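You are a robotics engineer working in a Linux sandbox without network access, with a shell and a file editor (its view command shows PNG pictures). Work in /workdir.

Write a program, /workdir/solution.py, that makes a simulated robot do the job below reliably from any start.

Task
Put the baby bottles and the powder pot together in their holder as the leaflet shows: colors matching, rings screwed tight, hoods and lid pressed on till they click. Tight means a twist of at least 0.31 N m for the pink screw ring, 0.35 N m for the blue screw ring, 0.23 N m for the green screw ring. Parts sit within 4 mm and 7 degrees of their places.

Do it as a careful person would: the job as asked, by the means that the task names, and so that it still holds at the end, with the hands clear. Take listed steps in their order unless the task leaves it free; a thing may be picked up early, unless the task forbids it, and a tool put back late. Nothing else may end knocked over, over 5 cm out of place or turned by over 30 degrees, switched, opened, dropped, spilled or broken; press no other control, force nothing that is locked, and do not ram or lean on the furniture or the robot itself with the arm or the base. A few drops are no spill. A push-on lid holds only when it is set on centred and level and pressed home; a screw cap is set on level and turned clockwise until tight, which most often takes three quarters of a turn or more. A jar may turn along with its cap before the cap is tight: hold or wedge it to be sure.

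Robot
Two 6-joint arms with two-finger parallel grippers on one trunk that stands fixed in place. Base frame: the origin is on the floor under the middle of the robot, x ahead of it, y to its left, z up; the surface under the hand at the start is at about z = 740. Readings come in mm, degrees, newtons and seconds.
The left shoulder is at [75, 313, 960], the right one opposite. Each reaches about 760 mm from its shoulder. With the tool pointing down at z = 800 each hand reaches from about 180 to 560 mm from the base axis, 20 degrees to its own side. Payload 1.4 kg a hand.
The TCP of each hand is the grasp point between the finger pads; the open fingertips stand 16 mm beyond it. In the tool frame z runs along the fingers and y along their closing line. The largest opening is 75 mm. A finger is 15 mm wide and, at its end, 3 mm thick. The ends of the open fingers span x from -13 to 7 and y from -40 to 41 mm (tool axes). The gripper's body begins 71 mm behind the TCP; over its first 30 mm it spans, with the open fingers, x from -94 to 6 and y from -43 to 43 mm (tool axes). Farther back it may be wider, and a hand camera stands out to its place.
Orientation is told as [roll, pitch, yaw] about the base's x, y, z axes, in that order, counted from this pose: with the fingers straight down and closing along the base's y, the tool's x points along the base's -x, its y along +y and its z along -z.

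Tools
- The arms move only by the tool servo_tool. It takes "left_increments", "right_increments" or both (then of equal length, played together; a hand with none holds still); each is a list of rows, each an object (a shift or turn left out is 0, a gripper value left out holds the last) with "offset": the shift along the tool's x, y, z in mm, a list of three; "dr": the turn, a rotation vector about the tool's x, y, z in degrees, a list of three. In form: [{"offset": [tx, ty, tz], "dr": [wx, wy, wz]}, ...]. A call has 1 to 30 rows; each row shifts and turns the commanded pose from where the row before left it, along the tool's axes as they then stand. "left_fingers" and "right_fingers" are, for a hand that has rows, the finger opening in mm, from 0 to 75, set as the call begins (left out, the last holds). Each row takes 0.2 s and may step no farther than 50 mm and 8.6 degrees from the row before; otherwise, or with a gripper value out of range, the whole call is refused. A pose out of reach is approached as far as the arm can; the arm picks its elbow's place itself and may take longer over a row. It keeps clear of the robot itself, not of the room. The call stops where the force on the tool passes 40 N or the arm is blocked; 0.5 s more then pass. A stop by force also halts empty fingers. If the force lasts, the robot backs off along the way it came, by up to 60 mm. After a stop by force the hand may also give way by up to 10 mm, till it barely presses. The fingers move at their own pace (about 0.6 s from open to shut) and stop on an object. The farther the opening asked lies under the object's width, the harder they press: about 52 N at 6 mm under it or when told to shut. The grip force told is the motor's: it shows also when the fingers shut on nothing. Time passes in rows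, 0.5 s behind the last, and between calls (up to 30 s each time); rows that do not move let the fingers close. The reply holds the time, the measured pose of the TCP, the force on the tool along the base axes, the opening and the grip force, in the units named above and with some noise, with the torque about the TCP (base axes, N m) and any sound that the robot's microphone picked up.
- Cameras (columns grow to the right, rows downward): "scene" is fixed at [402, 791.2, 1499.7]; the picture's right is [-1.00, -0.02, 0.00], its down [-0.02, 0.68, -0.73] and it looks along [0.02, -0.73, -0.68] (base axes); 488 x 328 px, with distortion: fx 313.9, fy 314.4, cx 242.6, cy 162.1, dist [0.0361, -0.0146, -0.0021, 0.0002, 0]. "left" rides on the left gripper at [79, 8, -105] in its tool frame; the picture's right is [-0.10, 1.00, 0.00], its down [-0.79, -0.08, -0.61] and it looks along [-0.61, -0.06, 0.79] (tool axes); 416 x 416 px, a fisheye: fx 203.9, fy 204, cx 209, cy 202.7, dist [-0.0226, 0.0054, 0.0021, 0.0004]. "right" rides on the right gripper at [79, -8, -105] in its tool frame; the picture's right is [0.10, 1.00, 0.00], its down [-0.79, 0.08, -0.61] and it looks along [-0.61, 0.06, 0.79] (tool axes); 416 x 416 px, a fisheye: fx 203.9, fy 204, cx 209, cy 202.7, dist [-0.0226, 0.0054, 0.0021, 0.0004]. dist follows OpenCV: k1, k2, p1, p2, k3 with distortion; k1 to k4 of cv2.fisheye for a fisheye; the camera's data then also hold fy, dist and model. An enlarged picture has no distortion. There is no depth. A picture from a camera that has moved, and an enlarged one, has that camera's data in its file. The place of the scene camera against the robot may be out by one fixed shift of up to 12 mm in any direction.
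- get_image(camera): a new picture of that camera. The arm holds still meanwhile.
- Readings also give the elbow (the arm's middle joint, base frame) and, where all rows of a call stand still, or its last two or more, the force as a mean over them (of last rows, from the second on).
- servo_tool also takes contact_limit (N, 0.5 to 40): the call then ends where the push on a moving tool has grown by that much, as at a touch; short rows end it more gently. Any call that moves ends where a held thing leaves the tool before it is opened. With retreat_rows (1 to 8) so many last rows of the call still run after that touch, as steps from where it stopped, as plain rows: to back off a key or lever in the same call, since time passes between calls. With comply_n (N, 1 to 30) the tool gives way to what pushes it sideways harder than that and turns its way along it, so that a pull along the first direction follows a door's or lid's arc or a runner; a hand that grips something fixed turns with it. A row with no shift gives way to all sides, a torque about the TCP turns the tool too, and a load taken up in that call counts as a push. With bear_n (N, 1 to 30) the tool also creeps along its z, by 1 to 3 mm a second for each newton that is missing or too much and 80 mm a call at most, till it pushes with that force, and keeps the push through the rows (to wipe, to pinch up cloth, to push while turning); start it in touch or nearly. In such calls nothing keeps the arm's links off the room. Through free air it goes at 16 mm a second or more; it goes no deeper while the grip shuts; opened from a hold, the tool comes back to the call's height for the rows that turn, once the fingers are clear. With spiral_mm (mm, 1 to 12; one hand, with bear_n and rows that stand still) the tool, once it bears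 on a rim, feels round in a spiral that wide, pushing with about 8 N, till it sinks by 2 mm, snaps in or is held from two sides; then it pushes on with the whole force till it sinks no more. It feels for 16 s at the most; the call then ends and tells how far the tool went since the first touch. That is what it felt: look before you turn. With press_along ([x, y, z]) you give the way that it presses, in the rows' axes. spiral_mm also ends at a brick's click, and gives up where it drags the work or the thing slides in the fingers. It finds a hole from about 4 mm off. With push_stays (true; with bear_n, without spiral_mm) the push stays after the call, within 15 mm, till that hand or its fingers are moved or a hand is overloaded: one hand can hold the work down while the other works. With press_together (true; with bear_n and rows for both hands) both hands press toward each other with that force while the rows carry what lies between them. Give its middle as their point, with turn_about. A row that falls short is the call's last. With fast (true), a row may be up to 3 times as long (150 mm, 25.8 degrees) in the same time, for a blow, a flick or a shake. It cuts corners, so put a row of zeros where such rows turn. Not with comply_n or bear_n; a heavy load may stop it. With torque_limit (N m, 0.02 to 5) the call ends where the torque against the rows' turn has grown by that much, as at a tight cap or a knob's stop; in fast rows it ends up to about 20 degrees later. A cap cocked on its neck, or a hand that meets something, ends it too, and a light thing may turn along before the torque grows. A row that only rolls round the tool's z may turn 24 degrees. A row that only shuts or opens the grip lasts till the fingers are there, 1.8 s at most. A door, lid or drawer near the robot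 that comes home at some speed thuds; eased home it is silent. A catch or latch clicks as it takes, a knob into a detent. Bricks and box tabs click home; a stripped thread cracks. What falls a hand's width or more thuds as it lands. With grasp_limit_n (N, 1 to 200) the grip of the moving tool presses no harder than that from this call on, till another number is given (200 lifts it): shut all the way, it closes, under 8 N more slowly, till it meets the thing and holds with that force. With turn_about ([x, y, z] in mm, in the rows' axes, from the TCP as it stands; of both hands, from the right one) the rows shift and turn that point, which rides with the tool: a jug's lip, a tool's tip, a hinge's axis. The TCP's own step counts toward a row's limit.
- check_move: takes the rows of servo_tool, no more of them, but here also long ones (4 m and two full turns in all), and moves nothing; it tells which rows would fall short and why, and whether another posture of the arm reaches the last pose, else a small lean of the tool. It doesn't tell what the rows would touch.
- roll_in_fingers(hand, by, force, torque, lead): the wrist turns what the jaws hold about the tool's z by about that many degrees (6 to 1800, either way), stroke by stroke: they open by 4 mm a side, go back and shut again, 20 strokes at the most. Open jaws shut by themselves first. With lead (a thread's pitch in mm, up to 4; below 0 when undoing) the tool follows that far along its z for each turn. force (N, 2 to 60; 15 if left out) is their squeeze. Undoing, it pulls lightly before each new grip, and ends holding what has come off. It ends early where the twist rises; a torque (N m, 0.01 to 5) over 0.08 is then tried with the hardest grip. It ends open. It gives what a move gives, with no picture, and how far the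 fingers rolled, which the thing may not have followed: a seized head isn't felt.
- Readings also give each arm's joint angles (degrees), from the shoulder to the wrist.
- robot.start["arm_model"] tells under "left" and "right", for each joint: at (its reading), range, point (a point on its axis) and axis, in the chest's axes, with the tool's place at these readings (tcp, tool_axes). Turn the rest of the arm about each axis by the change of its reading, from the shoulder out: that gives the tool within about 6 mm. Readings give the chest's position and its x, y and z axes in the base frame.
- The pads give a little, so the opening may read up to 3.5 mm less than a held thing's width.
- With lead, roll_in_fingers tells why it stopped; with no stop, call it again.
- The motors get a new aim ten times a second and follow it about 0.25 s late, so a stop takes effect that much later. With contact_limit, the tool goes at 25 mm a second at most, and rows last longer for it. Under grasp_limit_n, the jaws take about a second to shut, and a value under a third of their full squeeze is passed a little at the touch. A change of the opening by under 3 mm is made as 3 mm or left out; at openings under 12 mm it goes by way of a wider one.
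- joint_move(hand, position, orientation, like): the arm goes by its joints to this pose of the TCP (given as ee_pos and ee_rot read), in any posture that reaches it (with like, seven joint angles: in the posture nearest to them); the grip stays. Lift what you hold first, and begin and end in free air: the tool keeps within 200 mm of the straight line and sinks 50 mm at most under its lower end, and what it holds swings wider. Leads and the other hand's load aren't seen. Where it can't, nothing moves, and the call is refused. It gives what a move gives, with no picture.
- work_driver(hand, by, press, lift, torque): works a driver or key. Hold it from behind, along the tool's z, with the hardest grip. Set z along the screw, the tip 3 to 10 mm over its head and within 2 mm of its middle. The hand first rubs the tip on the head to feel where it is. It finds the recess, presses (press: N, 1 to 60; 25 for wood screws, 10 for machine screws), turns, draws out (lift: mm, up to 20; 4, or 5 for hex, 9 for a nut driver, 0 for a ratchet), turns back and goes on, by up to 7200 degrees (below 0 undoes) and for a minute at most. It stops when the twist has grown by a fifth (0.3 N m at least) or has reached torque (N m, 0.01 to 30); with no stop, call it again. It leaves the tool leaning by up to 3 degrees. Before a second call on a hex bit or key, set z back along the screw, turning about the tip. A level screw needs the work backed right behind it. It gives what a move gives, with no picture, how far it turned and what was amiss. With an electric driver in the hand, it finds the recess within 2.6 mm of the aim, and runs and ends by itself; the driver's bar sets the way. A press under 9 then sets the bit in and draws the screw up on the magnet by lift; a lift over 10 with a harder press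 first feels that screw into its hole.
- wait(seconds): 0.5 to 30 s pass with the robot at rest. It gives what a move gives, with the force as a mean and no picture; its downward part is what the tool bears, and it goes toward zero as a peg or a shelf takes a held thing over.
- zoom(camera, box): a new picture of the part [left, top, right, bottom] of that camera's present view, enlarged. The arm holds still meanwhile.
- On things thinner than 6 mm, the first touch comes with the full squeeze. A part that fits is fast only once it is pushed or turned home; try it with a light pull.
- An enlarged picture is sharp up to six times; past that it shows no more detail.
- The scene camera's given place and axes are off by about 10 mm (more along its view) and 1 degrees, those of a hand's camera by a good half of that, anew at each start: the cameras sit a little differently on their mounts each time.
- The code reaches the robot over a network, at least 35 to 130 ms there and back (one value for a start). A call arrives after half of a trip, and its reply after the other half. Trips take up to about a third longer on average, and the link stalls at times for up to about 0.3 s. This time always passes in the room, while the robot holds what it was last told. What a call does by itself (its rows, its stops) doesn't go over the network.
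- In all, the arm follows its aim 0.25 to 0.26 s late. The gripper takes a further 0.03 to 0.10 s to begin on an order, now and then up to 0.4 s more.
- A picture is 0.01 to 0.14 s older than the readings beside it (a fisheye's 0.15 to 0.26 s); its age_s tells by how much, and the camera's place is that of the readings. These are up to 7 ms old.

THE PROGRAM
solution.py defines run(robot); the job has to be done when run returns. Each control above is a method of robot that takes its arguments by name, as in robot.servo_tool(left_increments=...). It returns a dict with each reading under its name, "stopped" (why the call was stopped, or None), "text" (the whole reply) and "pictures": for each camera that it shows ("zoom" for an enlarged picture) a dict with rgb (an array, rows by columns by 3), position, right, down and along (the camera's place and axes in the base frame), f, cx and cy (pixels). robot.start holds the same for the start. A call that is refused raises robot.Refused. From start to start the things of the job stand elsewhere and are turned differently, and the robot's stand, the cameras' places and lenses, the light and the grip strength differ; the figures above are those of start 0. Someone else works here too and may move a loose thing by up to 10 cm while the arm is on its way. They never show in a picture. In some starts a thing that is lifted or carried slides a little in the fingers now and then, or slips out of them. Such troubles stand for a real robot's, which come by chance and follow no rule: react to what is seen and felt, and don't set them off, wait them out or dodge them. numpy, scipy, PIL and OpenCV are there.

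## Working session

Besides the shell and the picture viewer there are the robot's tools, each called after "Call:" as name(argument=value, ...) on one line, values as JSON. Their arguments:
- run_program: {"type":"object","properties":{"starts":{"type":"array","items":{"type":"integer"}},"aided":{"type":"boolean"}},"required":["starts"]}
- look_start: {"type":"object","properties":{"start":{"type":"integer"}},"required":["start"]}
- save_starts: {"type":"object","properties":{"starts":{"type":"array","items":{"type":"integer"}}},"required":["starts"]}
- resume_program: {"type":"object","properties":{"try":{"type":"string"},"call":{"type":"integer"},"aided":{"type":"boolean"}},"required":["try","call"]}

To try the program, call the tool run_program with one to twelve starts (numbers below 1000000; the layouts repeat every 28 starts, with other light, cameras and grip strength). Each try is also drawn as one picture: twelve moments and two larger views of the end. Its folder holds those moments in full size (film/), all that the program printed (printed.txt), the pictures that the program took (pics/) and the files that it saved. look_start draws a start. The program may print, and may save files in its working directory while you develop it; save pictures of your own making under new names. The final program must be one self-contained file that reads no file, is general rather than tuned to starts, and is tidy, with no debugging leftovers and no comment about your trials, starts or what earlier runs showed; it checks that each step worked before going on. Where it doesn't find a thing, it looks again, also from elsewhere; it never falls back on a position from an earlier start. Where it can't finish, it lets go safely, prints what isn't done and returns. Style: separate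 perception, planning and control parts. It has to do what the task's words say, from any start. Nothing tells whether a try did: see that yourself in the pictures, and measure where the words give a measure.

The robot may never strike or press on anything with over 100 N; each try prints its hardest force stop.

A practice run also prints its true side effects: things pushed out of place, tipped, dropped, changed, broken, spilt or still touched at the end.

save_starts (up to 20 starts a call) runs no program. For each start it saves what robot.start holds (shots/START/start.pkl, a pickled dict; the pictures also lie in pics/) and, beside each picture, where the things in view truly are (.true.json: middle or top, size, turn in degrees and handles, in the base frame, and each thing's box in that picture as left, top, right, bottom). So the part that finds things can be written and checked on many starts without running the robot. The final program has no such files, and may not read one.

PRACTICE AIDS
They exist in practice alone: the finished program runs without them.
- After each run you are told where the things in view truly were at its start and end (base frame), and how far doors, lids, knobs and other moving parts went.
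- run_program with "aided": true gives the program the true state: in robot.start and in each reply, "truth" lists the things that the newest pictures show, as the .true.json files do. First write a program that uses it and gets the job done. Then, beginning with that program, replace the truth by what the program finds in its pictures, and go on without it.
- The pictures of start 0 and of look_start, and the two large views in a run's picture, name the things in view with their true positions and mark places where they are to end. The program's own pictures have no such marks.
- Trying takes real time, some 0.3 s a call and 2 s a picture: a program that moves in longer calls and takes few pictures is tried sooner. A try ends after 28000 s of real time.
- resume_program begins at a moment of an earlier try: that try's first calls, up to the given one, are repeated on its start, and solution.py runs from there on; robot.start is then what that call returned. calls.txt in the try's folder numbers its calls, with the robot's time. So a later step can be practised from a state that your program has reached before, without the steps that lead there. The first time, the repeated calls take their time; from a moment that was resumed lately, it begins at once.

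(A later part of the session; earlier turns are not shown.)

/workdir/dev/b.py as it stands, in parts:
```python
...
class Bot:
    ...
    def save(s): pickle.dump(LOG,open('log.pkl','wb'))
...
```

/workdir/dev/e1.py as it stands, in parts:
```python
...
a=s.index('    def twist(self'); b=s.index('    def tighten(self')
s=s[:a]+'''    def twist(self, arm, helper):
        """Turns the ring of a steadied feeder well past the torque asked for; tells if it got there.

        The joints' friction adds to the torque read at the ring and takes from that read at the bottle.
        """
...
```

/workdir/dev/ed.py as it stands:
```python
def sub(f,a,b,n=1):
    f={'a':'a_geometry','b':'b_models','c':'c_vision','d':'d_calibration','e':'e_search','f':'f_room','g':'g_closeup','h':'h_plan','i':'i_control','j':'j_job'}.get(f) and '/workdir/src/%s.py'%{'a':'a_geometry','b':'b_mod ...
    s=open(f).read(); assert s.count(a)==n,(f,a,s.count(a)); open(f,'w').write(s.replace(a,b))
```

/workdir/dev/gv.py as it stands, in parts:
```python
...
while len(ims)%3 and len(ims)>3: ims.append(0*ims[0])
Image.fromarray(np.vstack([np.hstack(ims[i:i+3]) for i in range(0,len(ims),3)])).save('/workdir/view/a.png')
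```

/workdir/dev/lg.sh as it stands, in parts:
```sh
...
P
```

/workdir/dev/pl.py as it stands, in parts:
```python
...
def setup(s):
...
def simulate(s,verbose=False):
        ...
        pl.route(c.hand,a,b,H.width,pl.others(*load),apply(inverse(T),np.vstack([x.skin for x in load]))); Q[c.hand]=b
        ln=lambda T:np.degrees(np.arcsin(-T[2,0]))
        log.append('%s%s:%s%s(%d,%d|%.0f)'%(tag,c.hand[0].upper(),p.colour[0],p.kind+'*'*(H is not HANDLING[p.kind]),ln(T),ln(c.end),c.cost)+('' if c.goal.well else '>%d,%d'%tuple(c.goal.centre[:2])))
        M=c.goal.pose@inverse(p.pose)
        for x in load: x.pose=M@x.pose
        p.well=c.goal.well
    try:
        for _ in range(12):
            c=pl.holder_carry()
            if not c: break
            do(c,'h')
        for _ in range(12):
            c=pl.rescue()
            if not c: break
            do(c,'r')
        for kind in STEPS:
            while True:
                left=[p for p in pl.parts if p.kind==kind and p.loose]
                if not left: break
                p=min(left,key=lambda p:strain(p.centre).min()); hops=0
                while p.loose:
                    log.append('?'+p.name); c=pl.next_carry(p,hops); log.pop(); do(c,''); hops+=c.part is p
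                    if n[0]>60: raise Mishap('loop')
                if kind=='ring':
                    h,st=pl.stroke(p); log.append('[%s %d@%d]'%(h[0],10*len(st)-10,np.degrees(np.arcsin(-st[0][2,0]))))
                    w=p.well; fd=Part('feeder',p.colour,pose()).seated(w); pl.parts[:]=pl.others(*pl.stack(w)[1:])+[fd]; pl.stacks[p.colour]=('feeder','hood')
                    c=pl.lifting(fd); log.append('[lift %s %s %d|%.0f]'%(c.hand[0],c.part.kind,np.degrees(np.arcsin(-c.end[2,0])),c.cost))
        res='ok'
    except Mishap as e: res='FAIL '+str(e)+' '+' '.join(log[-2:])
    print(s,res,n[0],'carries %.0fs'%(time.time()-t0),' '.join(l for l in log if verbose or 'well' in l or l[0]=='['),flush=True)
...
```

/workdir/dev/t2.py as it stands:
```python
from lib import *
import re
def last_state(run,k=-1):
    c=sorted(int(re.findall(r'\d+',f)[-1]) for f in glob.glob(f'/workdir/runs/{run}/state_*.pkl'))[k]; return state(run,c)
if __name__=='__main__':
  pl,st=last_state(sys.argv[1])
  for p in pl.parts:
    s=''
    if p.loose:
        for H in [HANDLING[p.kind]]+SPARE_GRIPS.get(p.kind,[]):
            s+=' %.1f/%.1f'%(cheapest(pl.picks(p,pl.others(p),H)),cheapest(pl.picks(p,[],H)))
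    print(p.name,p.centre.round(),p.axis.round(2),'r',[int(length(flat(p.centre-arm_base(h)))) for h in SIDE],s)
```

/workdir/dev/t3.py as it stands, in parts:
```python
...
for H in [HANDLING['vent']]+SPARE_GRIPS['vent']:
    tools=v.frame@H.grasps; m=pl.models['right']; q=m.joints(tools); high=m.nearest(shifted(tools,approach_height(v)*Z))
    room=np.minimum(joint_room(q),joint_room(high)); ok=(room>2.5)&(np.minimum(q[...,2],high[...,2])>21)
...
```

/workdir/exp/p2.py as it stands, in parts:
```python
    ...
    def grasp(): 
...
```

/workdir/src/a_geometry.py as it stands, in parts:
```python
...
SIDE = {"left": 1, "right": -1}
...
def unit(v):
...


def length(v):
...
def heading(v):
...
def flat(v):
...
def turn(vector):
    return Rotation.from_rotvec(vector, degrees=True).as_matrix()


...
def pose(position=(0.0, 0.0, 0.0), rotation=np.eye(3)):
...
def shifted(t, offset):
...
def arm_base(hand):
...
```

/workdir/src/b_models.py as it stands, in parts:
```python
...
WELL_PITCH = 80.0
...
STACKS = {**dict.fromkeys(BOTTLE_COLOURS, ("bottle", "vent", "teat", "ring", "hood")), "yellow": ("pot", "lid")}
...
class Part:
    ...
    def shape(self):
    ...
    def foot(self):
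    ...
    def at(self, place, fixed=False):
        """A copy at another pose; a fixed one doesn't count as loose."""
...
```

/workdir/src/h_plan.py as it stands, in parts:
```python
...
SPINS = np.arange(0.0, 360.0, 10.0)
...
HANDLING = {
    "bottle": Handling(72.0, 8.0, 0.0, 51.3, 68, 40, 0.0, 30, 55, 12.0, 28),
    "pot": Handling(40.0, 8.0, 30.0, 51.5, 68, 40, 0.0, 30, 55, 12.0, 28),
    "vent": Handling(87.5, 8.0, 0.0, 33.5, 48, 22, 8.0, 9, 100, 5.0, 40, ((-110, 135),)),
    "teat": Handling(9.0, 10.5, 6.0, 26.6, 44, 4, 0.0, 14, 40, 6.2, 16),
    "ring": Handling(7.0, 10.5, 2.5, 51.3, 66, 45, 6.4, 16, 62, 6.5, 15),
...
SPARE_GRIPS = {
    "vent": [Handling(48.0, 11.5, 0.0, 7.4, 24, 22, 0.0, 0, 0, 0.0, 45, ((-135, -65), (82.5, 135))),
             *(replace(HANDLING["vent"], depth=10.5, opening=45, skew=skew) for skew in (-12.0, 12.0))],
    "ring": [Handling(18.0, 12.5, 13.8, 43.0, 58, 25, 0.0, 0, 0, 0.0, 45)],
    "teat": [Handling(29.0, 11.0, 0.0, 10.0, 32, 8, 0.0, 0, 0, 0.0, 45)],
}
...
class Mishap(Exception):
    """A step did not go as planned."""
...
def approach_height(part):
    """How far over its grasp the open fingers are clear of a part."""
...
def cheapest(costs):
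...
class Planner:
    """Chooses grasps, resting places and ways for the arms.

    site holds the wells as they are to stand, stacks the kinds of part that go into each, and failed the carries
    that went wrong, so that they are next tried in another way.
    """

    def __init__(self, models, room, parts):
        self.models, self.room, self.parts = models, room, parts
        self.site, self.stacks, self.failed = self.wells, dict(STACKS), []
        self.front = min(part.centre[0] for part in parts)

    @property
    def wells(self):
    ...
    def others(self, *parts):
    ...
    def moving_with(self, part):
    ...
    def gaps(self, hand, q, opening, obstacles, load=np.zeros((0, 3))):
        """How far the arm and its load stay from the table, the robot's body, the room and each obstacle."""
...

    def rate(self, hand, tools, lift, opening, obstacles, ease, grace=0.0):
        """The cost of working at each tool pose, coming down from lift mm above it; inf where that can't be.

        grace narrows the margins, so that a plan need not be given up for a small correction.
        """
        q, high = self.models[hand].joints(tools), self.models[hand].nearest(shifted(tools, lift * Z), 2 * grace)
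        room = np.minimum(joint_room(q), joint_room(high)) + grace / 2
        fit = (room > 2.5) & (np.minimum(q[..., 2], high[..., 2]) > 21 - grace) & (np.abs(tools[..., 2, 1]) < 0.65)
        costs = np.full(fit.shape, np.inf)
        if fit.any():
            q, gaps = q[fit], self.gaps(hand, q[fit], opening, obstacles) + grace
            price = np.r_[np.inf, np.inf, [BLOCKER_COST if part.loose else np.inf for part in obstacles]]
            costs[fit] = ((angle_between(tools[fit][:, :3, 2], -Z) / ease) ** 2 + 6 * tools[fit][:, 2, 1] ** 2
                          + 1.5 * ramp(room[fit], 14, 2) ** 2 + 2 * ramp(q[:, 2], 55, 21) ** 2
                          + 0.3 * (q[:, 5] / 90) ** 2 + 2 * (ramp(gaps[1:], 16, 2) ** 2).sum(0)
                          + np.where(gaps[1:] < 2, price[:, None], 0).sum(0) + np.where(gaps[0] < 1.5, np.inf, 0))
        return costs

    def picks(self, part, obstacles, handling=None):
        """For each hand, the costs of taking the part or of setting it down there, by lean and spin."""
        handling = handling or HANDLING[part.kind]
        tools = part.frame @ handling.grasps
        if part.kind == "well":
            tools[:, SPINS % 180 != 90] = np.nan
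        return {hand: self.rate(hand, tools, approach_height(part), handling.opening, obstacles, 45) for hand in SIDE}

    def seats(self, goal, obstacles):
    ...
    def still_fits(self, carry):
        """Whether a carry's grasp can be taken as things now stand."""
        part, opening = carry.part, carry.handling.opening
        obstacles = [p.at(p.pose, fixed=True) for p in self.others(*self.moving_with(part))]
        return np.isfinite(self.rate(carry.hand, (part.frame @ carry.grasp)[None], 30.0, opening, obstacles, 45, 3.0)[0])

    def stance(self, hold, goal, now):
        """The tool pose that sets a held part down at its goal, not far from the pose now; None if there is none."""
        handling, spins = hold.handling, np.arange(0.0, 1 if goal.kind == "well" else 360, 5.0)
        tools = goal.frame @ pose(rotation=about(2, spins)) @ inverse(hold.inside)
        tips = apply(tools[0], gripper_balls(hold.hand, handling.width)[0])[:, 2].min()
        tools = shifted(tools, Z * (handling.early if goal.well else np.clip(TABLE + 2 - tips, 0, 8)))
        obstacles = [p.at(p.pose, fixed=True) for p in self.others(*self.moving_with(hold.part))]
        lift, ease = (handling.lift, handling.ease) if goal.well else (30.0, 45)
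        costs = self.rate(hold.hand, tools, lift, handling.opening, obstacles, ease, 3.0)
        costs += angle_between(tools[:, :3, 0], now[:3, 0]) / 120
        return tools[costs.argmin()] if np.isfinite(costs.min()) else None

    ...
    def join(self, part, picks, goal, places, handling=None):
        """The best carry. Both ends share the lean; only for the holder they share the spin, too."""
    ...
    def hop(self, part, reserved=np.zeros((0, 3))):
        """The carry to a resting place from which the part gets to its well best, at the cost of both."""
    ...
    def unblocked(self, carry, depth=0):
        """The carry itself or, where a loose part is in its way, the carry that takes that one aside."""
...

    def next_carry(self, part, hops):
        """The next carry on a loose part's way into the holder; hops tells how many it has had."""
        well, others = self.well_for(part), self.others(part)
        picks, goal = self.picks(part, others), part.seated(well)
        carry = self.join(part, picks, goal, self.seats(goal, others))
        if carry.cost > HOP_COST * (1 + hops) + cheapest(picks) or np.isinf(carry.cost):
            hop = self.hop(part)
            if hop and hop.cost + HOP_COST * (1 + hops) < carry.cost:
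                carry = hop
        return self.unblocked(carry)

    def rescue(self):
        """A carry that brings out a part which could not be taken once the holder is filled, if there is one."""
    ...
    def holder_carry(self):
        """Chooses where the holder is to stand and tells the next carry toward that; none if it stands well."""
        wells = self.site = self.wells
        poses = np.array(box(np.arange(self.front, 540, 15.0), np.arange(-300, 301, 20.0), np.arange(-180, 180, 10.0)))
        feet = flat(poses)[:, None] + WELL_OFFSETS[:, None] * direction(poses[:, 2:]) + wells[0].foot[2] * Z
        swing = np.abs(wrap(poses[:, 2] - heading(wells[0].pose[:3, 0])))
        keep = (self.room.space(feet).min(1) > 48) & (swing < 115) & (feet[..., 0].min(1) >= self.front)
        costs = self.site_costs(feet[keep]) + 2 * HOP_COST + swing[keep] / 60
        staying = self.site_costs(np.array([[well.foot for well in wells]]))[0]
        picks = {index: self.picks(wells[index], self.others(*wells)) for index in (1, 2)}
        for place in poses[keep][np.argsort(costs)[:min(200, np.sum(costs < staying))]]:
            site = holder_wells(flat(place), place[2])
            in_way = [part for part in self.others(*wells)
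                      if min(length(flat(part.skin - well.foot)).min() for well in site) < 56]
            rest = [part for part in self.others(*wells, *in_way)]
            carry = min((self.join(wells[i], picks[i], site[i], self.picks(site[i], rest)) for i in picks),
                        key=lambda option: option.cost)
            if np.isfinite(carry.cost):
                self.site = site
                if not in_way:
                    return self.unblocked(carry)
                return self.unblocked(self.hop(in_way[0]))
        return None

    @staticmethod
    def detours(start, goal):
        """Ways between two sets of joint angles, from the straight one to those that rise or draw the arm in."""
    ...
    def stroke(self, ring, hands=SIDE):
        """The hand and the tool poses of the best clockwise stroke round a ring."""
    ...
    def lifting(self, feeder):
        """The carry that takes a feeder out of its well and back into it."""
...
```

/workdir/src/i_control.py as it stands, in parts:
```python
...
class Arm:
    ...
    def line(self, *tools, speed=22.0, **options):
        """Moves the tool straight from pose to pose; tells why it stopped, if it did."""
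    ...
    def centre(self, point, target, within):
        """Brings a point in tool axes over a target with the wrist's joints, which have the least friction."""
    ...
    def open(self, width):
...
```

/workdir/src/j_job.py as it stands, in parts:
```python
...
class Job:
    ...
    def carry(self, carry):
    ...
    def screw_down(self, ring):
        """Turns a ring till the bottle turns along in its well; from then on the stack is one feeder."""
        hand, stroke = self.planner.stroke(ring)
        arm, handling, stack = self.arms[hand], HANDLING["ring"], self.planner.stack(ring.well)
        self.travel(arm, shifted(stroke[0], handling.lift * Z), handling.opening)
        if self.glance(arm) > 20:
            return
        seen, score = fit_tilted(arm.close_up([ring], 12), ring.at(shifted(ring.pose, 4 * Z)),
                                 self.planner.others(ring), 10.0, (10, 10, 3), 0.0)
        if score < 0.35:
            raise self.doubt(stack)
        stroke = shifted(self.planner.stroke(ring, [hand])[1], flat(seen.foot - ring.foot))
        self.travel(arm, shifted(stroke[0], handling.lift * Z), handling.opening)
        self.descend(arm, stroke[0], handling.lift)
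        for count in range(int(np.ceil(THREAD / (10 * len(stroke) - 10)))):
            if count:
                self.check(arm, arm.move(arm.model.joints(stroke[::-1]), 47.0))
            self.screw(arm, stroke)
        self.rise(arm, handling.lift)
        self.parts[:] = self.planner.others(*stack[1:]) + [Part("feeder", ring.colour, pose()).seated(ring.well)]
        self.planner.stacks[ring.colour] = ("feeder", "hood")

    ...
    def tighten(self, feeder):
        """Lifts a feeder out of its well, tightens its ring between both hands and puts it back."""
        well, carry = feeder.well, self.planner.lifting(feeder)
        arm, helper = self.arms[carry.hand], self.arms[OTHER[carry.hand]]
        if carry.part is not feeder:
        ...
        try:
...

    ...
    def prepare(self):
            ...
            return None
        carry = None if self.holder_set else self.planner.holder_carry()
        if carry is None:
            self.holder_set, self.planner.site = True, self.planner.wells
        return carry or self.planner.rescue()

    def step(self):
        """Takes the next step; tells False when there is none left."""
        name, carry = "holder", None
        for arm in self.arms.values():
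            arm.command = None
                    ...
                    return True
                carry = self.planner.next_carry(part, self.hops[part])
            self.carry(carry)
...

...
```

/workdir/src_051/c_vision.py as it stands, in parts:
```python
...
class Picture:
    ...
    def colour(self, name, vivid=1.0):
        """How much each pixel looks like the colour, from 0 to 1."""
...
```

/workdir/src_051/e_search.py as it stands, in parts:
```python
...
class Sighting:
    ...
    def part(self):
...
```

```bash
cd /workdir/dev; sed -i 's/approach_height(v)\*Z))/approach_height(v)*Z),0)/' t3.py; OMP_NUM_THREADS=1 python3 t3.py; sed -n 75,105p ../src/d_calibration.py
```

```text
[(array([ 545., -356.,  758.]), array([-0.17,  0.96,  0.24])), (array([ 380., -224.,  758.]), array([ 0.86, -0.49,  0.16])), (array([ 737., -256.,  758.]), array([ 0.79, -0.61,  0.08]))]
[ 672.58 -202.04  743.12] [ 739.23 -257.02  756.95]
reach 123 level 25
[[ -2.   396.76  -2.5 ]
 [ -2.   391.13  -2.5 ]
 [ -1.98 402.63  -2.5 ]
 [ -1.98 385.77  -2.5 ]
 [ -1.94 380.7   -2.5 ]] [(np.float64(127.5), np.float64(20.0)), (np.float64(130.0), np.float64(20.0)), (np.float64(125.0), np.float64(20.0)), (np.float64(132.5), np.float64(20.0)), (np.float64(135.0), np.float64(20.0))] [[  5.86  79.52  37.56  17.59 109.07  39.69]
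 [  6.41  77.69  42.72  12.43 111.17  39.44]
 [  5.32  82.42  30.32  23.73 106.98  39.86]
 [  6.95  76.44  46.8    7.76 113.28  39.09]
 [  7.5   75.6   50.14   3.38 115.37  38.65]]
reach 211 level 42
[[  0.26 386.43   7.5 ]
 [  0.13 384.81  12.5 ]
 [  0.01 378.58  17.5 ]
 [ -0.09 372.58  17.5 ]
 [ -0.18 366.84  22.5 ]] [(np.float64(125.0), np.float64(10.0)), (np.float64(127.5), np.float64(10.0)), (np.float64(130.0), np.float64(10.0)), (np.float64(132.5), np.float64(10.0)), (np.float64(135.0), np.float64(10.0))] [[ 10.29  80.53  31.81  31.64 116.26  40.4 ]
 [ 10.85  77.71  38.89  25.57 118.32  39.98]
 [ 11.41  75.84  44.12  20.35 120.38  39.46]
 [ 11.96  74.52  48.35  15.53 122.44  38.84]
 [ 12.51  73.6   51.9   10.93 124.47  38.11]]
reach 147 level 30
[[  0.95 391.97  -2.5 ]
 [  0.88 385.15  -2.5 ]
 [  1.04 398.85  -2.5 ]
 [  0.83 378.6   -2.5 ]
 [  3.75 384.86  -2.5 ]] [(np.float64(125.0), np.float64(20.0)), (np.float64(127.5), np.float64(20.0)), (np.float64(122.5), np.float64(20.0)), (np.float64(130.0), np.float64(20.0)), (np.float64(135.0), np.float64(10.0))] [[  4.34  76.26  44.6   11.14 100.85  28.29]
 [  4.77  74.55  49.74   5.6  102.49  28.16]
 [  3.91  78.76  37.99  17.37  99.23  28.35]
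 [  5.21  73.34  53.95   0.46 104.13  27.95]
 [  7.98  76.5   46.93   5.88 114.09  23.48]]
reach 109 level 9
[[ -0.54 395.51  -2.5 ]
 [ -0.46 399.6   -2.5 ]
 [ -2.94 401.78  -2.5 ]
 [ -3.08 396.95  -2.5 ]
 [ -3.22 392.34  -2.5 ]] [(np.float64(135.0), np.float64(20.0)), (np.float64(132.5), np.float64(20.0)), (np.float64(120.0), np.float64(30.0)), (np.float64(122.5), np.float64(30.0)), (np.float64(125.0), np.float64(30.0))] [[  8.76  82.14  32.85  21.78 121.92  51.57]
 [  8.13  84.09  27.57  26.51 119.44  51.87]
 [  2.81  80.58  33.38  24.49  99.28  53.97]
 [  3.48  78.31  38.87  19.98 101.85  54.23]
 [  4.15  76.73  43.03  16.14 104.43  54.43]]
    def __init__(self, hand, mount):
        self.hand, self.mount = hand, mount
        self.errors, self.tint = self.USUAL.copy(), WOOD_TINT

    def joint_error(self, q, slack):
        return self.errors[:6] + self.errors[6:12] * gravity_load(self.hand, q) - self.PLAY * slack

    def ends(self):
        base = turned(pose(), turn(self.errors[15:18]), arm_base(self.hand))
        return shifted(base, self.errors[12:15]), pose(self.errors[18:21], turn(self.errors[21:24]))

    def tool(self, q, slack=0.0):
        base, tip = self.ends()
        return base @ forward(self.hand, q + self.joint_error(q, slack)) @ tip

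    def joints(self, tool, slack=0.0):
        base, tip = self.ends()
        q = inverse_kinematics(self.hand, inverse(base) @ tool @ inverse(tip))
        return q - self.joint_error(q - self.errors[:6], slack)

    def nearest(self, tool, most=8):
        """Joint angles for tool poses; at the end of its reach the tool leans outward by a few degrees at most."""
        q, tcp = self.joints(tool), tool[..., :3, 3]
        sideways = np.cross(unit(flat(tcp - arm_base(self.hand))), Z)
        for lean in range(1, int(most) + 1):
            short = (joint_room(q) < 1) | ~(q[..., 2] > 21)
            if not short.any():
                break
            leaning = self.joints(turned(tool, turn(lean * sideways), tcp))
            q = np.where((short & (joint_room(leaning) > joint_room(q)))[..., None], leaning, q)
        return q
```

```bash
cd /workdir/dev; cat ../src/f_room.py
```

```text
# =============================================================================
# Perception: what else stands on the table
# =============================================================================

POST_HEIGHT, POST_RADIUS, POST_PITCH = 45.0, 9.0, 68.5
STAND_HALF = (95.0, 30.0)


class Room:
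    """A map of heights. Space is empty where the pictures show the bare table or the floor through it."""
    CELL = 5.0
    ORIGIN = np.array([50.0, -850.0, TABLE])
    SIZE = (180, 340, 72)

    def __init__(self, pictures, parts):
        self.ground = self.ORIGIN + self.CELL * np.moveaxis(np.indices(self.SIZE[:2] + (1,)), 0, -1)[:, :, 0]
        views = [picture.open_view(parts) for picture in pictures]
        woods = [ndimage.binary_erosion(picture.colour("wood") > 0.5) for picture in pictures]
        hits, looks = self.votes(pictures, [np.logical_and(woods, views), views])
        labels, _ = ndimage.label(ndimage.binary_opening(hits >= np.maximum(2, 0.4 * looks), iterations=2))
        self.wood = labels == np.bincount(labels[labels > 0]).argmax()
        table = cv2.convexHull(np.argwhere(self.wood)[:, ::-1].astype(np.int32))
        table = cv2.fillConvexPoly(np.zeros(self.SIZE[:2], np.uint8), table, 1) > 0
        inner, bare = ndimage.binary_erosion(table, iterations=4), ndimage.binary_erosion(self.wood, iterations=3)
        clear, telling = [], []
        for picture, wood, view in zip(pictures, woods, views):
            pixels = picture.grid(1)
            behind = self.cells(picture.on_level(pixels, TABLE))[:2]
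            beside = ~inner[behind] & (picture.rays(pixels)[..., 2] < -0.6) & (picture.colour("grey") > 0.5)
            clear.append(view & (wood | beside))
            telling.append(view & bare[behind])
        self.heights = self.carve(pictures, views, clear, telling)
        self.posts = self.find_posts(pictures, [picture.open_view() for picture in pictures])
        self.wood |= table & np.any([self.under(part, 25.0) for part in parts], 0)
        self.forget(parts)

    def cells(self, points):
        index = np.clip(np.round((points - self.ORIGIN) / self.CELL), 0, np.array(self.SIZE) - 1).astype(int)
        return tuple(np.moveaxis(index, -1, 0))

    def votes(self, pictures, masks, height=0.0, where=True):
        """For each list of masks, one mask a picture: on how many of them each cell lies at a height."""
        rows, columns = np.nonzero(np.broadcast_to(where, self.SIZE[:2]))
        points = self.ground[rows, columns] + height * Z
        counts = np.zeros((len(masks),) + self.SIZE[:2], int)
        for picture, *own in zip(pictures, *masks):
            pixels = picture.pixels(points)
            shown = picture.lens.covers(pixels) & (length(points - picture.eye) < 750)
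            u, v = np.round(pixels[shown]).astype(int).T
            counts[:, rows[shown], columns[shown]] += np.array([mask[v, u] for mask in own])
        return counts

    def carve(self, pictures, views, clear, telling):
        """A column is solid up to where it is first seen through, or as high as it hides bare table."""
        hiding = np.logical_and(telling, np.logical_not(clear))
        heights, base, solid = np.zeros(self.SIZE[:2]), True, True
        for height in np.arange(0.0, self.CELL * self.SIZE[2] - 60, 8.0):
            hits, looks, hides, tells = self.votes(pictures, [clear, views, hiding, telling], height, base)
            thinnest = np.ones(2 * [int(max(2, height / 30))])
            solid = ndimage.binary_opening(solid & (hits < np.maximum(2, 0.3 * looks)) & (hits < looks), thinnest)
            tall = ndimage.binary_opening((hides > 0.8 * tells) & (tells > 1), thinnest)
            heights[solid | tall] = 1.1 * height + 4.0
            base = heights > 0
        return base * ndimage.grey_dilation(ndimage.grey_closing(heights, (4, 4)), (2, 2))

    def find_posts(self, pictures, views):
        """The three hollow posts of the vents' stand, told by their dark mouths; none if they don't show."""
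        low = np.kron(ndimage.binary_dilation((self.heights > 0) & (self.heights < 150), iterations=2), np.ones((2, 2)))
        index = np.argwhere(low)
        points = self.ORIGIN + np.c_[(index - 0.5) * self.CELL / 2, np.full(len(index), POST_HEIGHT)]
        darkness, looks = np.zeros((2,) + low.shape)
        for picture, view in zip(pictures, views):
            light, pixels = np.log(picture.rgb.mean(-1) + 5), picture.pixels(points)
            shown = picture.lens.covers(pixels) & (length(points - picture.eye) < 500)
            u, v = np.round(pixels[shown]).astype(int).T
            darkness[tuple(index[shown].T)] += ((cv2.GaussianBlur(light, (0, 0), 3.0) - light) * view)[v, u]
            looks[tuple(index[shown].T)] += view[v, u]
        darkness = ndimage.grey_dilation(darkness / (looks + 1), (2, 2))
        steps = POST_PITCH * direction(np.arange(0.0, 180.0, 2.0))[:, None] * [[-1], [0], [1]]
        middles = np.argsort(-darkness[tuple(index.T)])[:400]
        trios = np.round(index[middles, None, None] + steps[..., :2] * 2 / self.CELL).astype(int)
        scores = ndimage.map_coordinates(darkness, np.moveaxis(trios, -1, 0), order=0)
        best = np.unravel_index(np.sqrt(np.maximum(scores, 0)).sum(-1).argmax(), scores.shape[:2])
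        return points[middles[best[0]]] + steps[best[1]] if np.median(scores[best]) > 0.15 else np.zeros((0, 3))

    def under(self, part, margin):
        """The cells over which a part lies."""
        spine = apply(part.pose, np.linspace(0, part.shape.height, 12)[:, None] * Z)
        radius = 8.0 if part.kind == "vent" and part.axis[2] < 0.9 else part.shape.reach
        return length(flat(self.ground[:, :, None] - spine)).min(-1) < radius + margin

    def forget(self, parts):
        """Takes out of the map what is known to be parts of the set."""
        for part in parts:
            self.heights[self.under(part, 6.0)] = 0.0
        stand = self.stand_distance(self.ground)
        self.heights[stand < 22] = 0.0
        filled = self.CELL * np.arange(self.SIZE[2]) < self.heights[..., None] - 5.0
        self.distances = (self.CELL * ndimage.distance_transform_edt(~filled) - self.CELL / 2).astype(np.float32)
        self.bare = self.CELL * ndimage.distance_transform_edt(self.wood & (self.heights == 0) & (stand > 0))

    def stand_distance(self, points):
        distance = np.full(points.shape[:-1], 99.0)
        if len(self.posts):
            near = length(points - self.posts[1]) < 170
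            x, y, z = ((points[near] - self.posts[1]) @ about(2, heading(self.posts[2] - self.posts[0]))).T
            plate = np.c_[np.abs(x) - STAND_HALF[0], np.abs(y) - STAND_HALF[1], z + POST_HEIGHT - PLATE]
            posts = np.c_[np.hypot(np.minimum(np.abs(x), np.abs(np.abs(x) - POST_PITCH)), y) - POST_RADIUS, z - 2]
            distance[near] = np.minimum(length(np.maximum(plate, 0)), length(np.maximum(posts, 0)))
        return distance

    def distance(self, points):
        return np.minimum(self.distances[self.cells(points)], self.stand_distance(points))

    def space(self, points):
        """How far the bare table reaches round each point."""
        return self.bare[self.cells(points)[:2]]
```

```bash
cd /workdir/dev; cat > rm.py <<'E'
from t2 import *
ims=[]
for run in sys.argv[1:]:
    run,_,k=run.partition(':')
    pl,st=last_state(run,int(k or 0)); R=pl.room; H=R.heights
    im=np.zeros(H.shape+(3,),np.uint8); im[R.wood]=(90,70,40); im[H>0]=cv2.applyColorMap(np.clip(H*2.5,0,255).astype(np.uint8),cv2.COLORMAP_JET)[...,::-1][H>0]
    im=cv2.resize(im,None,fx=3,fy=3,interpolation=cv2.INTER_NEAREST)
    px=lambda p:(int((p[1]+850)/5*3+1),int((p[0]-50)/5*3+1))
    for p in pl.parts:
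        cv2.circle(im,px(p.centre),int(p.shape.radius*.6),(255,255,255),1); cv2.line(im,px(p.foot),px(p.centre),(255,255,255),1)
    for p in R.posts: cv2.circle(im,px(p),4,(255,0,255),1)
    for h in SIDE: cv2.circle(im,px(arm_base(h)),int(560*.6),(0,200,0),1)
    im=np.ascontiguousarray(im[::-1,::-1]); cv2.putText(im,run,(5,15),0,0.5,(255,255,0)); ims.append(im)
Image.fromarray(np.vstack(ims)).save('view/a.png')
E
OMP_NUM_THREADS=1 python3 rm.py 049_start5 049_start7
```

```text
Traceback (most recent call last):
  File "/workdir/dev/rm.py", line 14, in <module>
    Image.fromarray(np.vstack(ims)).save('view/a.png')
    ~~~~~~~~~~~~~~~~~~~~~~~~~~~~~~~~~~~~^^^^^^^^^^^^^^
FileNotFoundError: [Errno 2] No such file or directory: 'view/a.png'
```

View /workdir/dev/view/a.png

```text
The path /workdir/dev/view/a.png does not exist. Please provide a valid path.
```

```bash
cd /workdir/dev; sed -i "s#'view/a.png'#'/workdir/view/a.png'#" rm.py; OMP_NUM_THREADS=1 python3 rm.py 049_start5 049_start7
```

```text
(no output)
```

View /workdir/view/a.png

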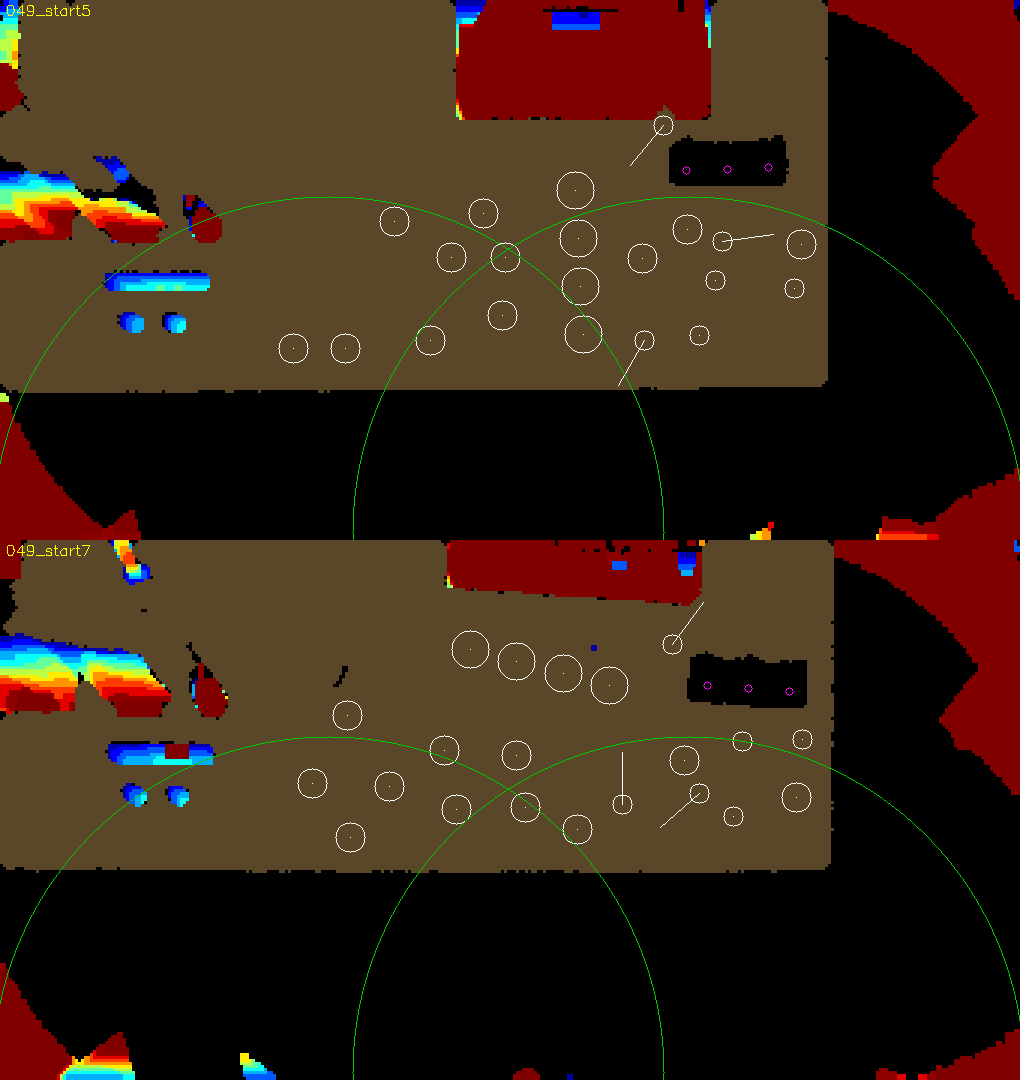

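```bash
cd /workdir/dev; python3 - <<'E'
from PIL import Image
ims=[Image.open(f'/workdir/shots/{s}/pics/000_scene.png').resize((976,656),Image.LANCZOS).crop((100,130,876,600)) for s in (5,7)]
o=Image.new('RGB',(776,940)); o.paste(ims[0],(0,0)); o.paste(ims[1],(0,470)); o.save('/workdir/view/a.png')
E
```

```text
(no output)
```

View /workdir/view/a.png

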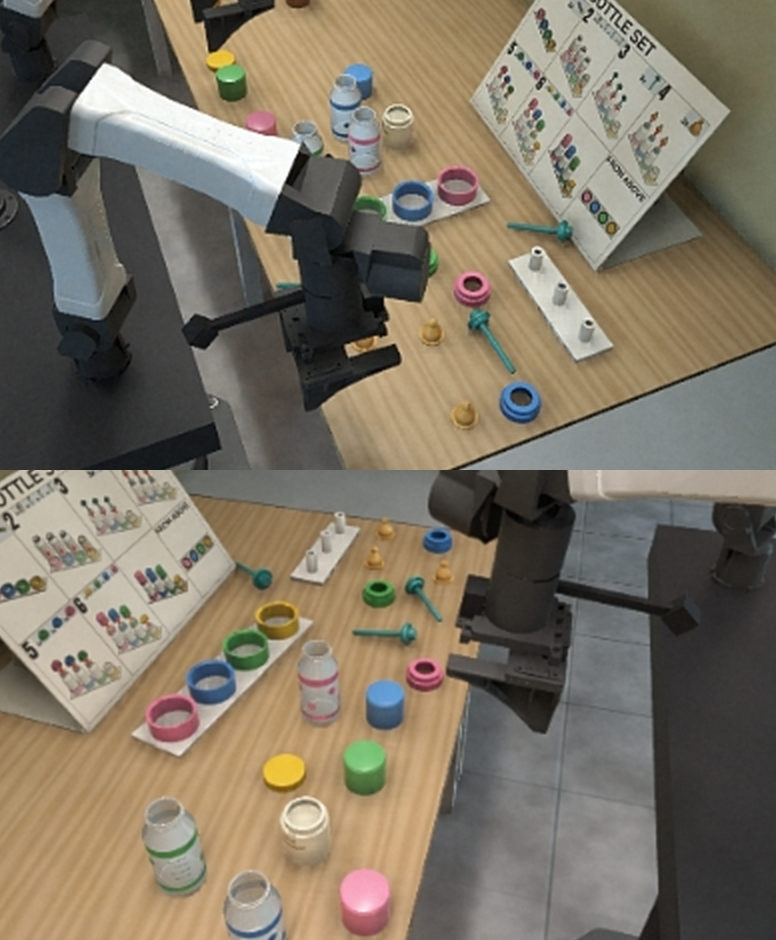

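```bash
cd /workdir/dev; sed -n 78,100p ../src/a_geometry.py; cat > t4.py <<'E'
from pl import *
def need(pl,p,others):
    for g in (0,1,2,3,4,6):
        rate=lambda hand,tools,lift,opening,obstacles,ease,grace=0.0: Planner.rate(pl,hand,tools,lift,opening,obstacles,ease,g)
        pl.rate=rate
        for i,H in enumerate([HANDLING[p.kind]]+SPARE_GRIPS.get(p.kind,[])):
            c=cheapest(pl.picks(p,others,H))
            if np.isfinite(c): return '%d%s(%.0f)'%(g,'*'*(i>0),c)
    return 'X'
for s in map(int,sys.argv[1:]):
    pl=setup(s); out=[]
    for p in pl.parts:
        r=[length(flat(p.centre-arm_base(h))) for h in SIDE]; h=list(SIDE)[np.argmin(r)]
        if min(r)<615: continue
        o=pl.others(*pl.moving_with(p)); u=unit(flat(p.centre-arm_base(h)))
        out.append('%s%s r%d: %s'%(p.colour[0],p.kind,min(r),' '.join(need(pl,p.at(shifted(p.pose,d*u)),o) for d in (0,10,20))))
    print(s,' | '.join(out),flush=True)
E
python3 - <<'E'
import sys; sys.path.insert(0,'.')
from ed import sub
sub('a','''    return Rotation.from_rotvec(vector, degrees=True).as_matrix()
''','''    shape = np.shape(vector)
    return Rotation.from_rotvec(np.reshape(vector, (-1, 3)), degrees=True).as_matrix().reshape(shape + (3,))
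''')
E
(OMP_NUM_THREADS=1 python3 t4.py $(seq 0 13) > o1.txt 2>&1 &  OMP_NUM_THREADS=1 python3 t4.py $(seq 14 27) > o2.txt 2>&1; wait); cat o1.txt o2.txt | cut -c1-400
```

```text
    m[..., axis, axis] = 1.0
    m[..., i, i] = m[..., j, j] = np.cos(a)
    m[..., j, i] = np.sin(a)
    m[..., i, j] = -np.sin(a)
    return m


def turn(vector):
    return Rotation.from_rotvec(vector, degrees=True).as_matrix()


def turn_vector(matrix):
    return Rotation.from_matrix(matrix).as_rotvec(degrees=True)


def align(a, b):
    """The smallest rotation that takes direction a to direction b."""
    return turn(unit(np.cross(a, b) + [1e-10, 0, 0]) * angle_between(a, b)[..., None])


def pose(position=(0.0, 0.0, 0.0), rotation=np.eye(3)):
    position, rotation = np.asarray(position, float), np.asarray(rotation, float)
    t = np.zeros(np.broadcast_shapes(position.shape[:-1], rotation.shape[:-2]) + (4, 4))
0 gwell r624: 0(1) 0(1) 0(1) | ywell r626: 0(1) 0(1) 0(1) | ghood r666: 0(1) 0(1) 0(1) | ateat r616: 0(1) 0(1) 0(1) | ateat r667: 0(1) 0(2) 0(3)
1 
2 
3 bring r678: 0(1) 0(2) 0(2)
4 bbottle r635: 0(1) 0(1) 0(1)
5 tvent r678: 0*(2) 0*(2) 0*(3)
6 
7 pwell r740: X X X | bwell r741: X X X | gwell r695: 0(5) X X | ywell r656: 0(1) 0(1) 0(2) | tvent r713: 0*(3) 2*(3) 6*(5)
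8 
9 
10 ylid r627: 0(1) 0(1) 0(1) | tvent r630: 0*(2) 0*(3) 0*(3)
11 bring r719: 0*(4) 2*(5) X | pbottle r663: 0(1) 0(2) 0(2) | tvent r616: 0(3) 0(3) 0*(3) | cpot r693: 0(3) 0(3) 0(4)
12 tvent r623: 0*(2) 0*(3) 0*(5) | tvent r634: 0(1) 0(2) 0*(1)
13 phood r622: 0(1) 0(1) 0(1) | pring r653: 0(1) 0(2) 0(2) | cpot r642: 0(1) 0(1) 0(1)
14 pbottle r638: 0(1) 0(1) 0(1)
15 bhood r709: 0(2) 3(3) X | bbottle r622: 0(1) 0(1) 0(1) | ateat r649: 0(1) 0(1) 0(1)
16 bring r677: 0(5) 0*(4) 3*(6)
17 bhood r616: 0(1) 0(1) 0(1) | cpot r646: 0(1) 0(1) 0(1) | tvent r638: 0(1) 0(2) 0(5)
18 
19 
20 
21 pring r657: 0(1) 0(1) 0(2) | tvent r669: 0(2) 0(2) 0(3) | ateat r629: 0(1) 0(1) 0(1)
22 bhood r704: 0(2) 0(2) 1(4)
23 
24 pbottle r714: 0(3) 0(3) 0(3) | ateat r666: 0(2) 0(3) 0(4)
25 ywell r622: 0(3) 0(2) 0(1) | ylid r621: 0(1) 0(1) 0(1)
26 ywell r648: X X X | tvent r619: 0(2) 0(3) 0(12)
27 pbottle r631: 0(1) 0(1) 0(1) | bbottle r621: 0(1) 0(1) 0(1) | ateat r661: 0(1) 0(2) 0(3)
```

```bash
cd /workdir/dev; cat > e3.py <<'E'
from ed import sub
sub('h','''    site holds the wells as they are to stand, stacks the kinds of part that go into each, and failed the carries
    that went wrong, so that they are next tried in another way.
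''','''    site holds the wells as they are to stand, stacks the kinds of part that go into each, and failed the carries
    that went wrong, so that they are next tried in another way. grace is by how much the margins are narrowed.
''')
sub('h','''        self.site, self.stacks, self.failed = self.wells, dict(STACKS), []
''','''        self.site, self.stacks, self.failed, self.grace = self.wells, dict(STACKS), [], 0.0
''')
sub('h','''    def rate(self, hand, tools, lift, opening, obstacles, ease, grace=0.0):
        """The cost of working at each tool pose, coming down from lift mm above it; inf where that can't be.

        grace narrows the margins, so that a plan need not be given up for a small correction.
        """
        q, high''','''    def rate(self, hand, tools, lift, opening, obstacles, ease, under_way=False):
        """The cost of working at each tool pose, coming down from lift mm above it; inf where that can't be.

        A plan that is under way has narrower margins, so that it need not be given up for a small correction.
        """
        grace = min(self.grace + 3.0 * under_way, 6.0)
        q, high''')
sub('h','''np.where(gaps[0] < 1.5, np.inf, 0))''','''np.where(gaps[0] < max(1.5, grace - 2), np.inf, 0))''')
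sub('h','''        if part.kind == "well":
            tools[:, SPINS % 180 != 90] = np.nan
        return {hand: self.rate(hand, tools, approach_height(part), handling.opening, obstacles, 45) for hand in SIDE}
''','''        askew = np.abs(SPINS % 180 - 90) * (part.kind == "well")   # the holder is best gripped along its length
        tools[:, askew > 30] = np.nan
        if part.kind == "well":
            obstacles = obstacles + [part.at(part.pose @ pose(way * WELL_PITCH * X)) for way in (-1, 1)]
        return {hand: self.rate(hand, tools, approach_height(part), handling.opening, obstacles, 45) + (askew / 15) ** 2
                for hand in SIDE}
''')
sub('h','''        return np.isfinite(self.rate(carry.hand, (part.frame @ carry.grasp)[None], 30.0, opening, obstacles, 45, 3.0)[0])
''','''        tools = (part.frame @ carry.grasp)[None]
        return np.isfinite(self.rate(carry.hand, tools, 30.0, opening, obstacles, 45, True)[0])
''')
sub('h','obstacles, ease, 3.0)','obstacles, ease, True)')
sub('h','''    def next_carry(self, part, hops):''','''    def somehow(self, plan, *arguments):
        """What a way of planning yields, with narrower margins if nothing else helps."""
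        for grace in (0.0, 2.5, 5.0):
            self.grace = grace
            with suppress(Mishap):
                return plan(*arguments)
        raise Mishap("there is no way to take it")

    def next_carry(self, part, hops):''')
sub('h','''                return self.unblocked(self.hop(in_way[0]))
        return None
''','''                return self.unblocked(self.hop(in_way[0]))
        if staying > costs.min(initial=np.inf) + 25:
            raise Mishap("the holder is out of reach")
        return None
''')
sub('j','''        carry = None if self.holder_set else self.planner.holder_carry()
''','''        carry = None if self.holder_set else self.planner.somehow(self.planner.holder_carry)
''')
sub('j','''        return carry or self.planner.rescue()
''','''        return carry or self.planner.somehow(self.planner.rescue)
''')
sub('j','''carry = self.planner.next_carry(part, self.hops[part])''','''carry = self.planner.somehow(self.planner.next_carry, part, self.hops[part])''')
sub('j','''        name, carry = "holder", None
''','''        name, carry, self.planner.grace = "holder", None, 0.0
''')
sub('j','''well, carry = feeder.well, self.planner.lifting(feeder)''','''well, carry = feeder.well, self.planner.somehow(self.planner.lifting, feeder)''')
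sub('j','''hand, stroke = self.planner.stroke(ring)''','''hand, stroke = self.planner.somehow(self.planner.stroke, ring)''')
sub('/workdir/dev/pl.py','pl.holder_carry()','pl.somehow(pl.holder_carry)')
sub('/workdir/dev/pl.py','pl.rescue()','pl.somehow(pl.rescue)')
sub('/workdir/dev/pl.py','pl.next_carry(p,hops)','pl.somehow(pl.next_carry,p,hops)')
E
PYTHONPATH=. python3 e3.py; cat > t5.py <<'E'
from t2 import *
def show(c,pl,t0): print(c and (c.hand,c.part.name,c.lean,c.handling is HANDLING[c.part.kind],c.goal.centre.round(),round(c.cost,1),'spin',heading(c.grasp[:3,1]).round()),'grace',pl.grace,'%.0fs'%(time.time()-t0))
for run,k,name in (('049_start5',-1,'teal vent'),('049_start7',0,None),('049_start11',-1,'blue ring'),('049_start11',0,None)):
    pl,st=last_state(run,k); t0=time.time()
    if 'feeder' in [p.kind for p in pl.parts]:
        for p in pl.parts:
            if p.kind=='feeder': pl.stacks[p.colour]=('feeder','hood')
    try:
        if name: p=[p for p in pl.parts if p.name==name and p.loose][0]; print(p.centre); c=pl.somehow(pl.next_carry,p,0)
        else: c=pl.somehow(pl.holder_carry); print([w.foot.round() for w in pl.site])
        show(c,pl,t0)
    except Mishap as e: print(run,e)
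E
OMP_NUM_THREADS=1 python3 t5.py; W=200 ./lg.sh 049_start11 "MISHAP" 12 2 3 2>/dev/null
```

```text
[ 739.23 -257.02  756.95]
('right', 'teal vent', np.float64(130.0), False, array([ 367., -455.,  757.]), np.float64(5.7), 'spin', np.float64(100.0)) grace 2.5 32s
[array([ 453., -140.,  748.]), array([ 453., -220.,  748.]), array([ 453., -300.,  748.]), array([ 453., -380.,  748.])]
('right', 'pink ring', np.float64(7.5), True, array([ 541., -412.,  755.]), np.float64(0.4), 'spin', np.float64(120.0)) grace 0.0 5s
[ 788.31 -265.85  755.  ]
('right', 'blue ring', np.float64(55.0), False, array([ 433., -214.,  755.]), np.float64(7.4), 'spin', np.float64(100.0)) grace 2.5 8s
[array([404.,  20., 748.]), array([404., -60., 748.]), array([ 404., -140.,  748.]), array([ 404., -220.,  748.])]
('right', 'green hood', np.float64(0.0), True, array([ 389., -324.,  770.]), np.float64(0.2), 'spin', np.float64(130.0)) grace 0.0 5s
89.3 #48 centre [2.1 3.4 1.7] -> [-0.1 -0.1 1.9] 1
91.6 #49 . r 6 g=40  T[394.8 -43.3 770.7] yaw 39 lean 0 F [0.72, 0.53, 0.41] w 45.4
93.2 #50 take -> True
93.2 #50 relay R green hood@[388.6 -324. 770.]/0
96.7 #52 look_at_held R
96.7 #53 ~ ft pic25 green hood@[389.8 -322. 819.2]/3 d[0.7 1.5 1.2] score 0.82 [vent tube [412, -403, 752] yaw 109 tilt 81 z[720, 784]]
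96.7 #53 look_at_held -> None inside [-0. -0.2 27.] axis [-4. 3. -100.]
101.5 #56 . r 4 bear_n=4 T[389.2 -324. 769.9] yaw 39 lean 2 F [-0.16, 0.14, 4] w 45.4
105.2 #59 === step, cpu 87
105.2 #59 take L Carry(left pink ring@[388.6 64.8 755.]/0 lean 0 -> rest [389. 468. 755.] lean 0 cost 0.2)
119.4 #64 ~ review pic26 moved ['pink ring [13. -9. 0.]'] gone []
119.4 #65 ~ judge pic27 Sight 0.03 pink ring@[403.2 55.6 755.8]/0 d[1.2 -0.4 0.8] [pink screw ring [447, 22, 751] yaw 149 tilt 0 z[740, 761]]
119.4 #65 MISHAP it is not where it was seen before
119.4 #65 let_go
121.8 #66 === step, cpu 93
--
232.3 #126 look_at_held L
232.3 #127 ~ ft pic55 blue bottle@[390.1 334.1 865.7]/0 d[1.1 -0.5 -0.4] score 0.67 [blue baby bottle [390, 332, 842] yaw -152 tilt 0 z[786, 898]]
232.3 #127 look_at_held -> None inside [-2.3 -0.6 79.5] axis [-0. 1. -100.]
236.9 #130 . l 4 bear_n=4 T[386.9 336. 819.] yaw -20 lean 0 F [0.53, -0.06, 3.71] w 50.8
240.9 #133 === step, cpu 116
240.9 #133 take L Carry(left blue well@[566. 71.8 768.]/0 lean 25 -> rest [404. 100. 768.] lean 25 cost 0.7)
245.3 #136 ~ review pic56 moved ['cream pot [-10. 0. 0.]'] gone []
245.3 #137 ~ fit_parts pic57 ['well'] Fit q0.88 s1.00 d[1.2 0.2 -1.9]
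245.3 #137 ~ judge pic57 Sight 0.91 blue well@[568.7 71.8 766.1]/0 d[1.2 0.2 -1.9] [bottle holder [566, 30, 757] yaw -91 tilt 0 z[740, 774]]
250.2 #139 centre [0.7 -1. 1.8] -> [0.7 -1. 1.8] 0
252.2 #140 . l 6 g=59  T[564.6 72. 765.5] yaw -1 lean 25 F [-4.37, 3.24, 1.54] w 63.7
253.9 #141 SHORT {'left': ([-0. , 2.2, 0.6, 1.6, -0.1, 0.1])} {'left': ([25.1, 66.3, 46.7, 50.9, 99.8, 24.4])}
253.9 #141 MISHAP the left arm was stopped
253.9 #141 let_go
253.9 #141 put_away L
--
559.6 #310 look_at_held R
559.6 #311 ~ ft pic111 teal vent@[398.9 99.5 976.6]/0 d[0.1 0.1 0.] score 0.66 [vent tube [401, 96, 937] yaw 157 tilt 1 z[886, 987]]
559.6 #311 look_at_held -> None inside [83.7 0.4 25.7] axis [-98. -0. -21.]
559.6 #312 ~ fit_parts pic112 ['well', 'bottle'] Fit q0.20 s0.41 d[-3.6 -0.9 1.3]
561.6 #314 look_at_held R
561.6 #315 ~ ft pic114 teal vent@[399.8 47.8 976.5]/0 d[-0.1 -0. 0.] score 0.66 [vent tube [402, 44, 937] yaw 156 tilt 1 z[886, 987]]
561.6 #315 look_at_held -> None inside [83.7 0.4 25.7] axis [-98. -0. -21.]
561.6 #316 ~ fit_parts pic115 ['well', 'bottle'] Fit q0.17 s0.62 d[2.7 6.7 -1.8]
564 #318 look_at_held R
564 #319 ~ ft pic117 teal vent@[356.9 121.8 976.4]/0 d[-0. -0. -0.] score 0.68 [vent tube [360, 119, 936] yaw 156 tilt 1 z[885, 986]]
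564 #319 look_at_held -> None inside [83.7 0.5 25.9] axis [-98. -0. -21.]
564 #320 ~ fit_parts pic118 ['well', 'bottle'] Fit q0.15 s0.61 d[5.6 3. -1.9]
564 #320 MISHAP the blue bottle is not where it was seen before
564 #320 MISHAP the blue bottle is not where it was seen before
564 #320 let_go
```

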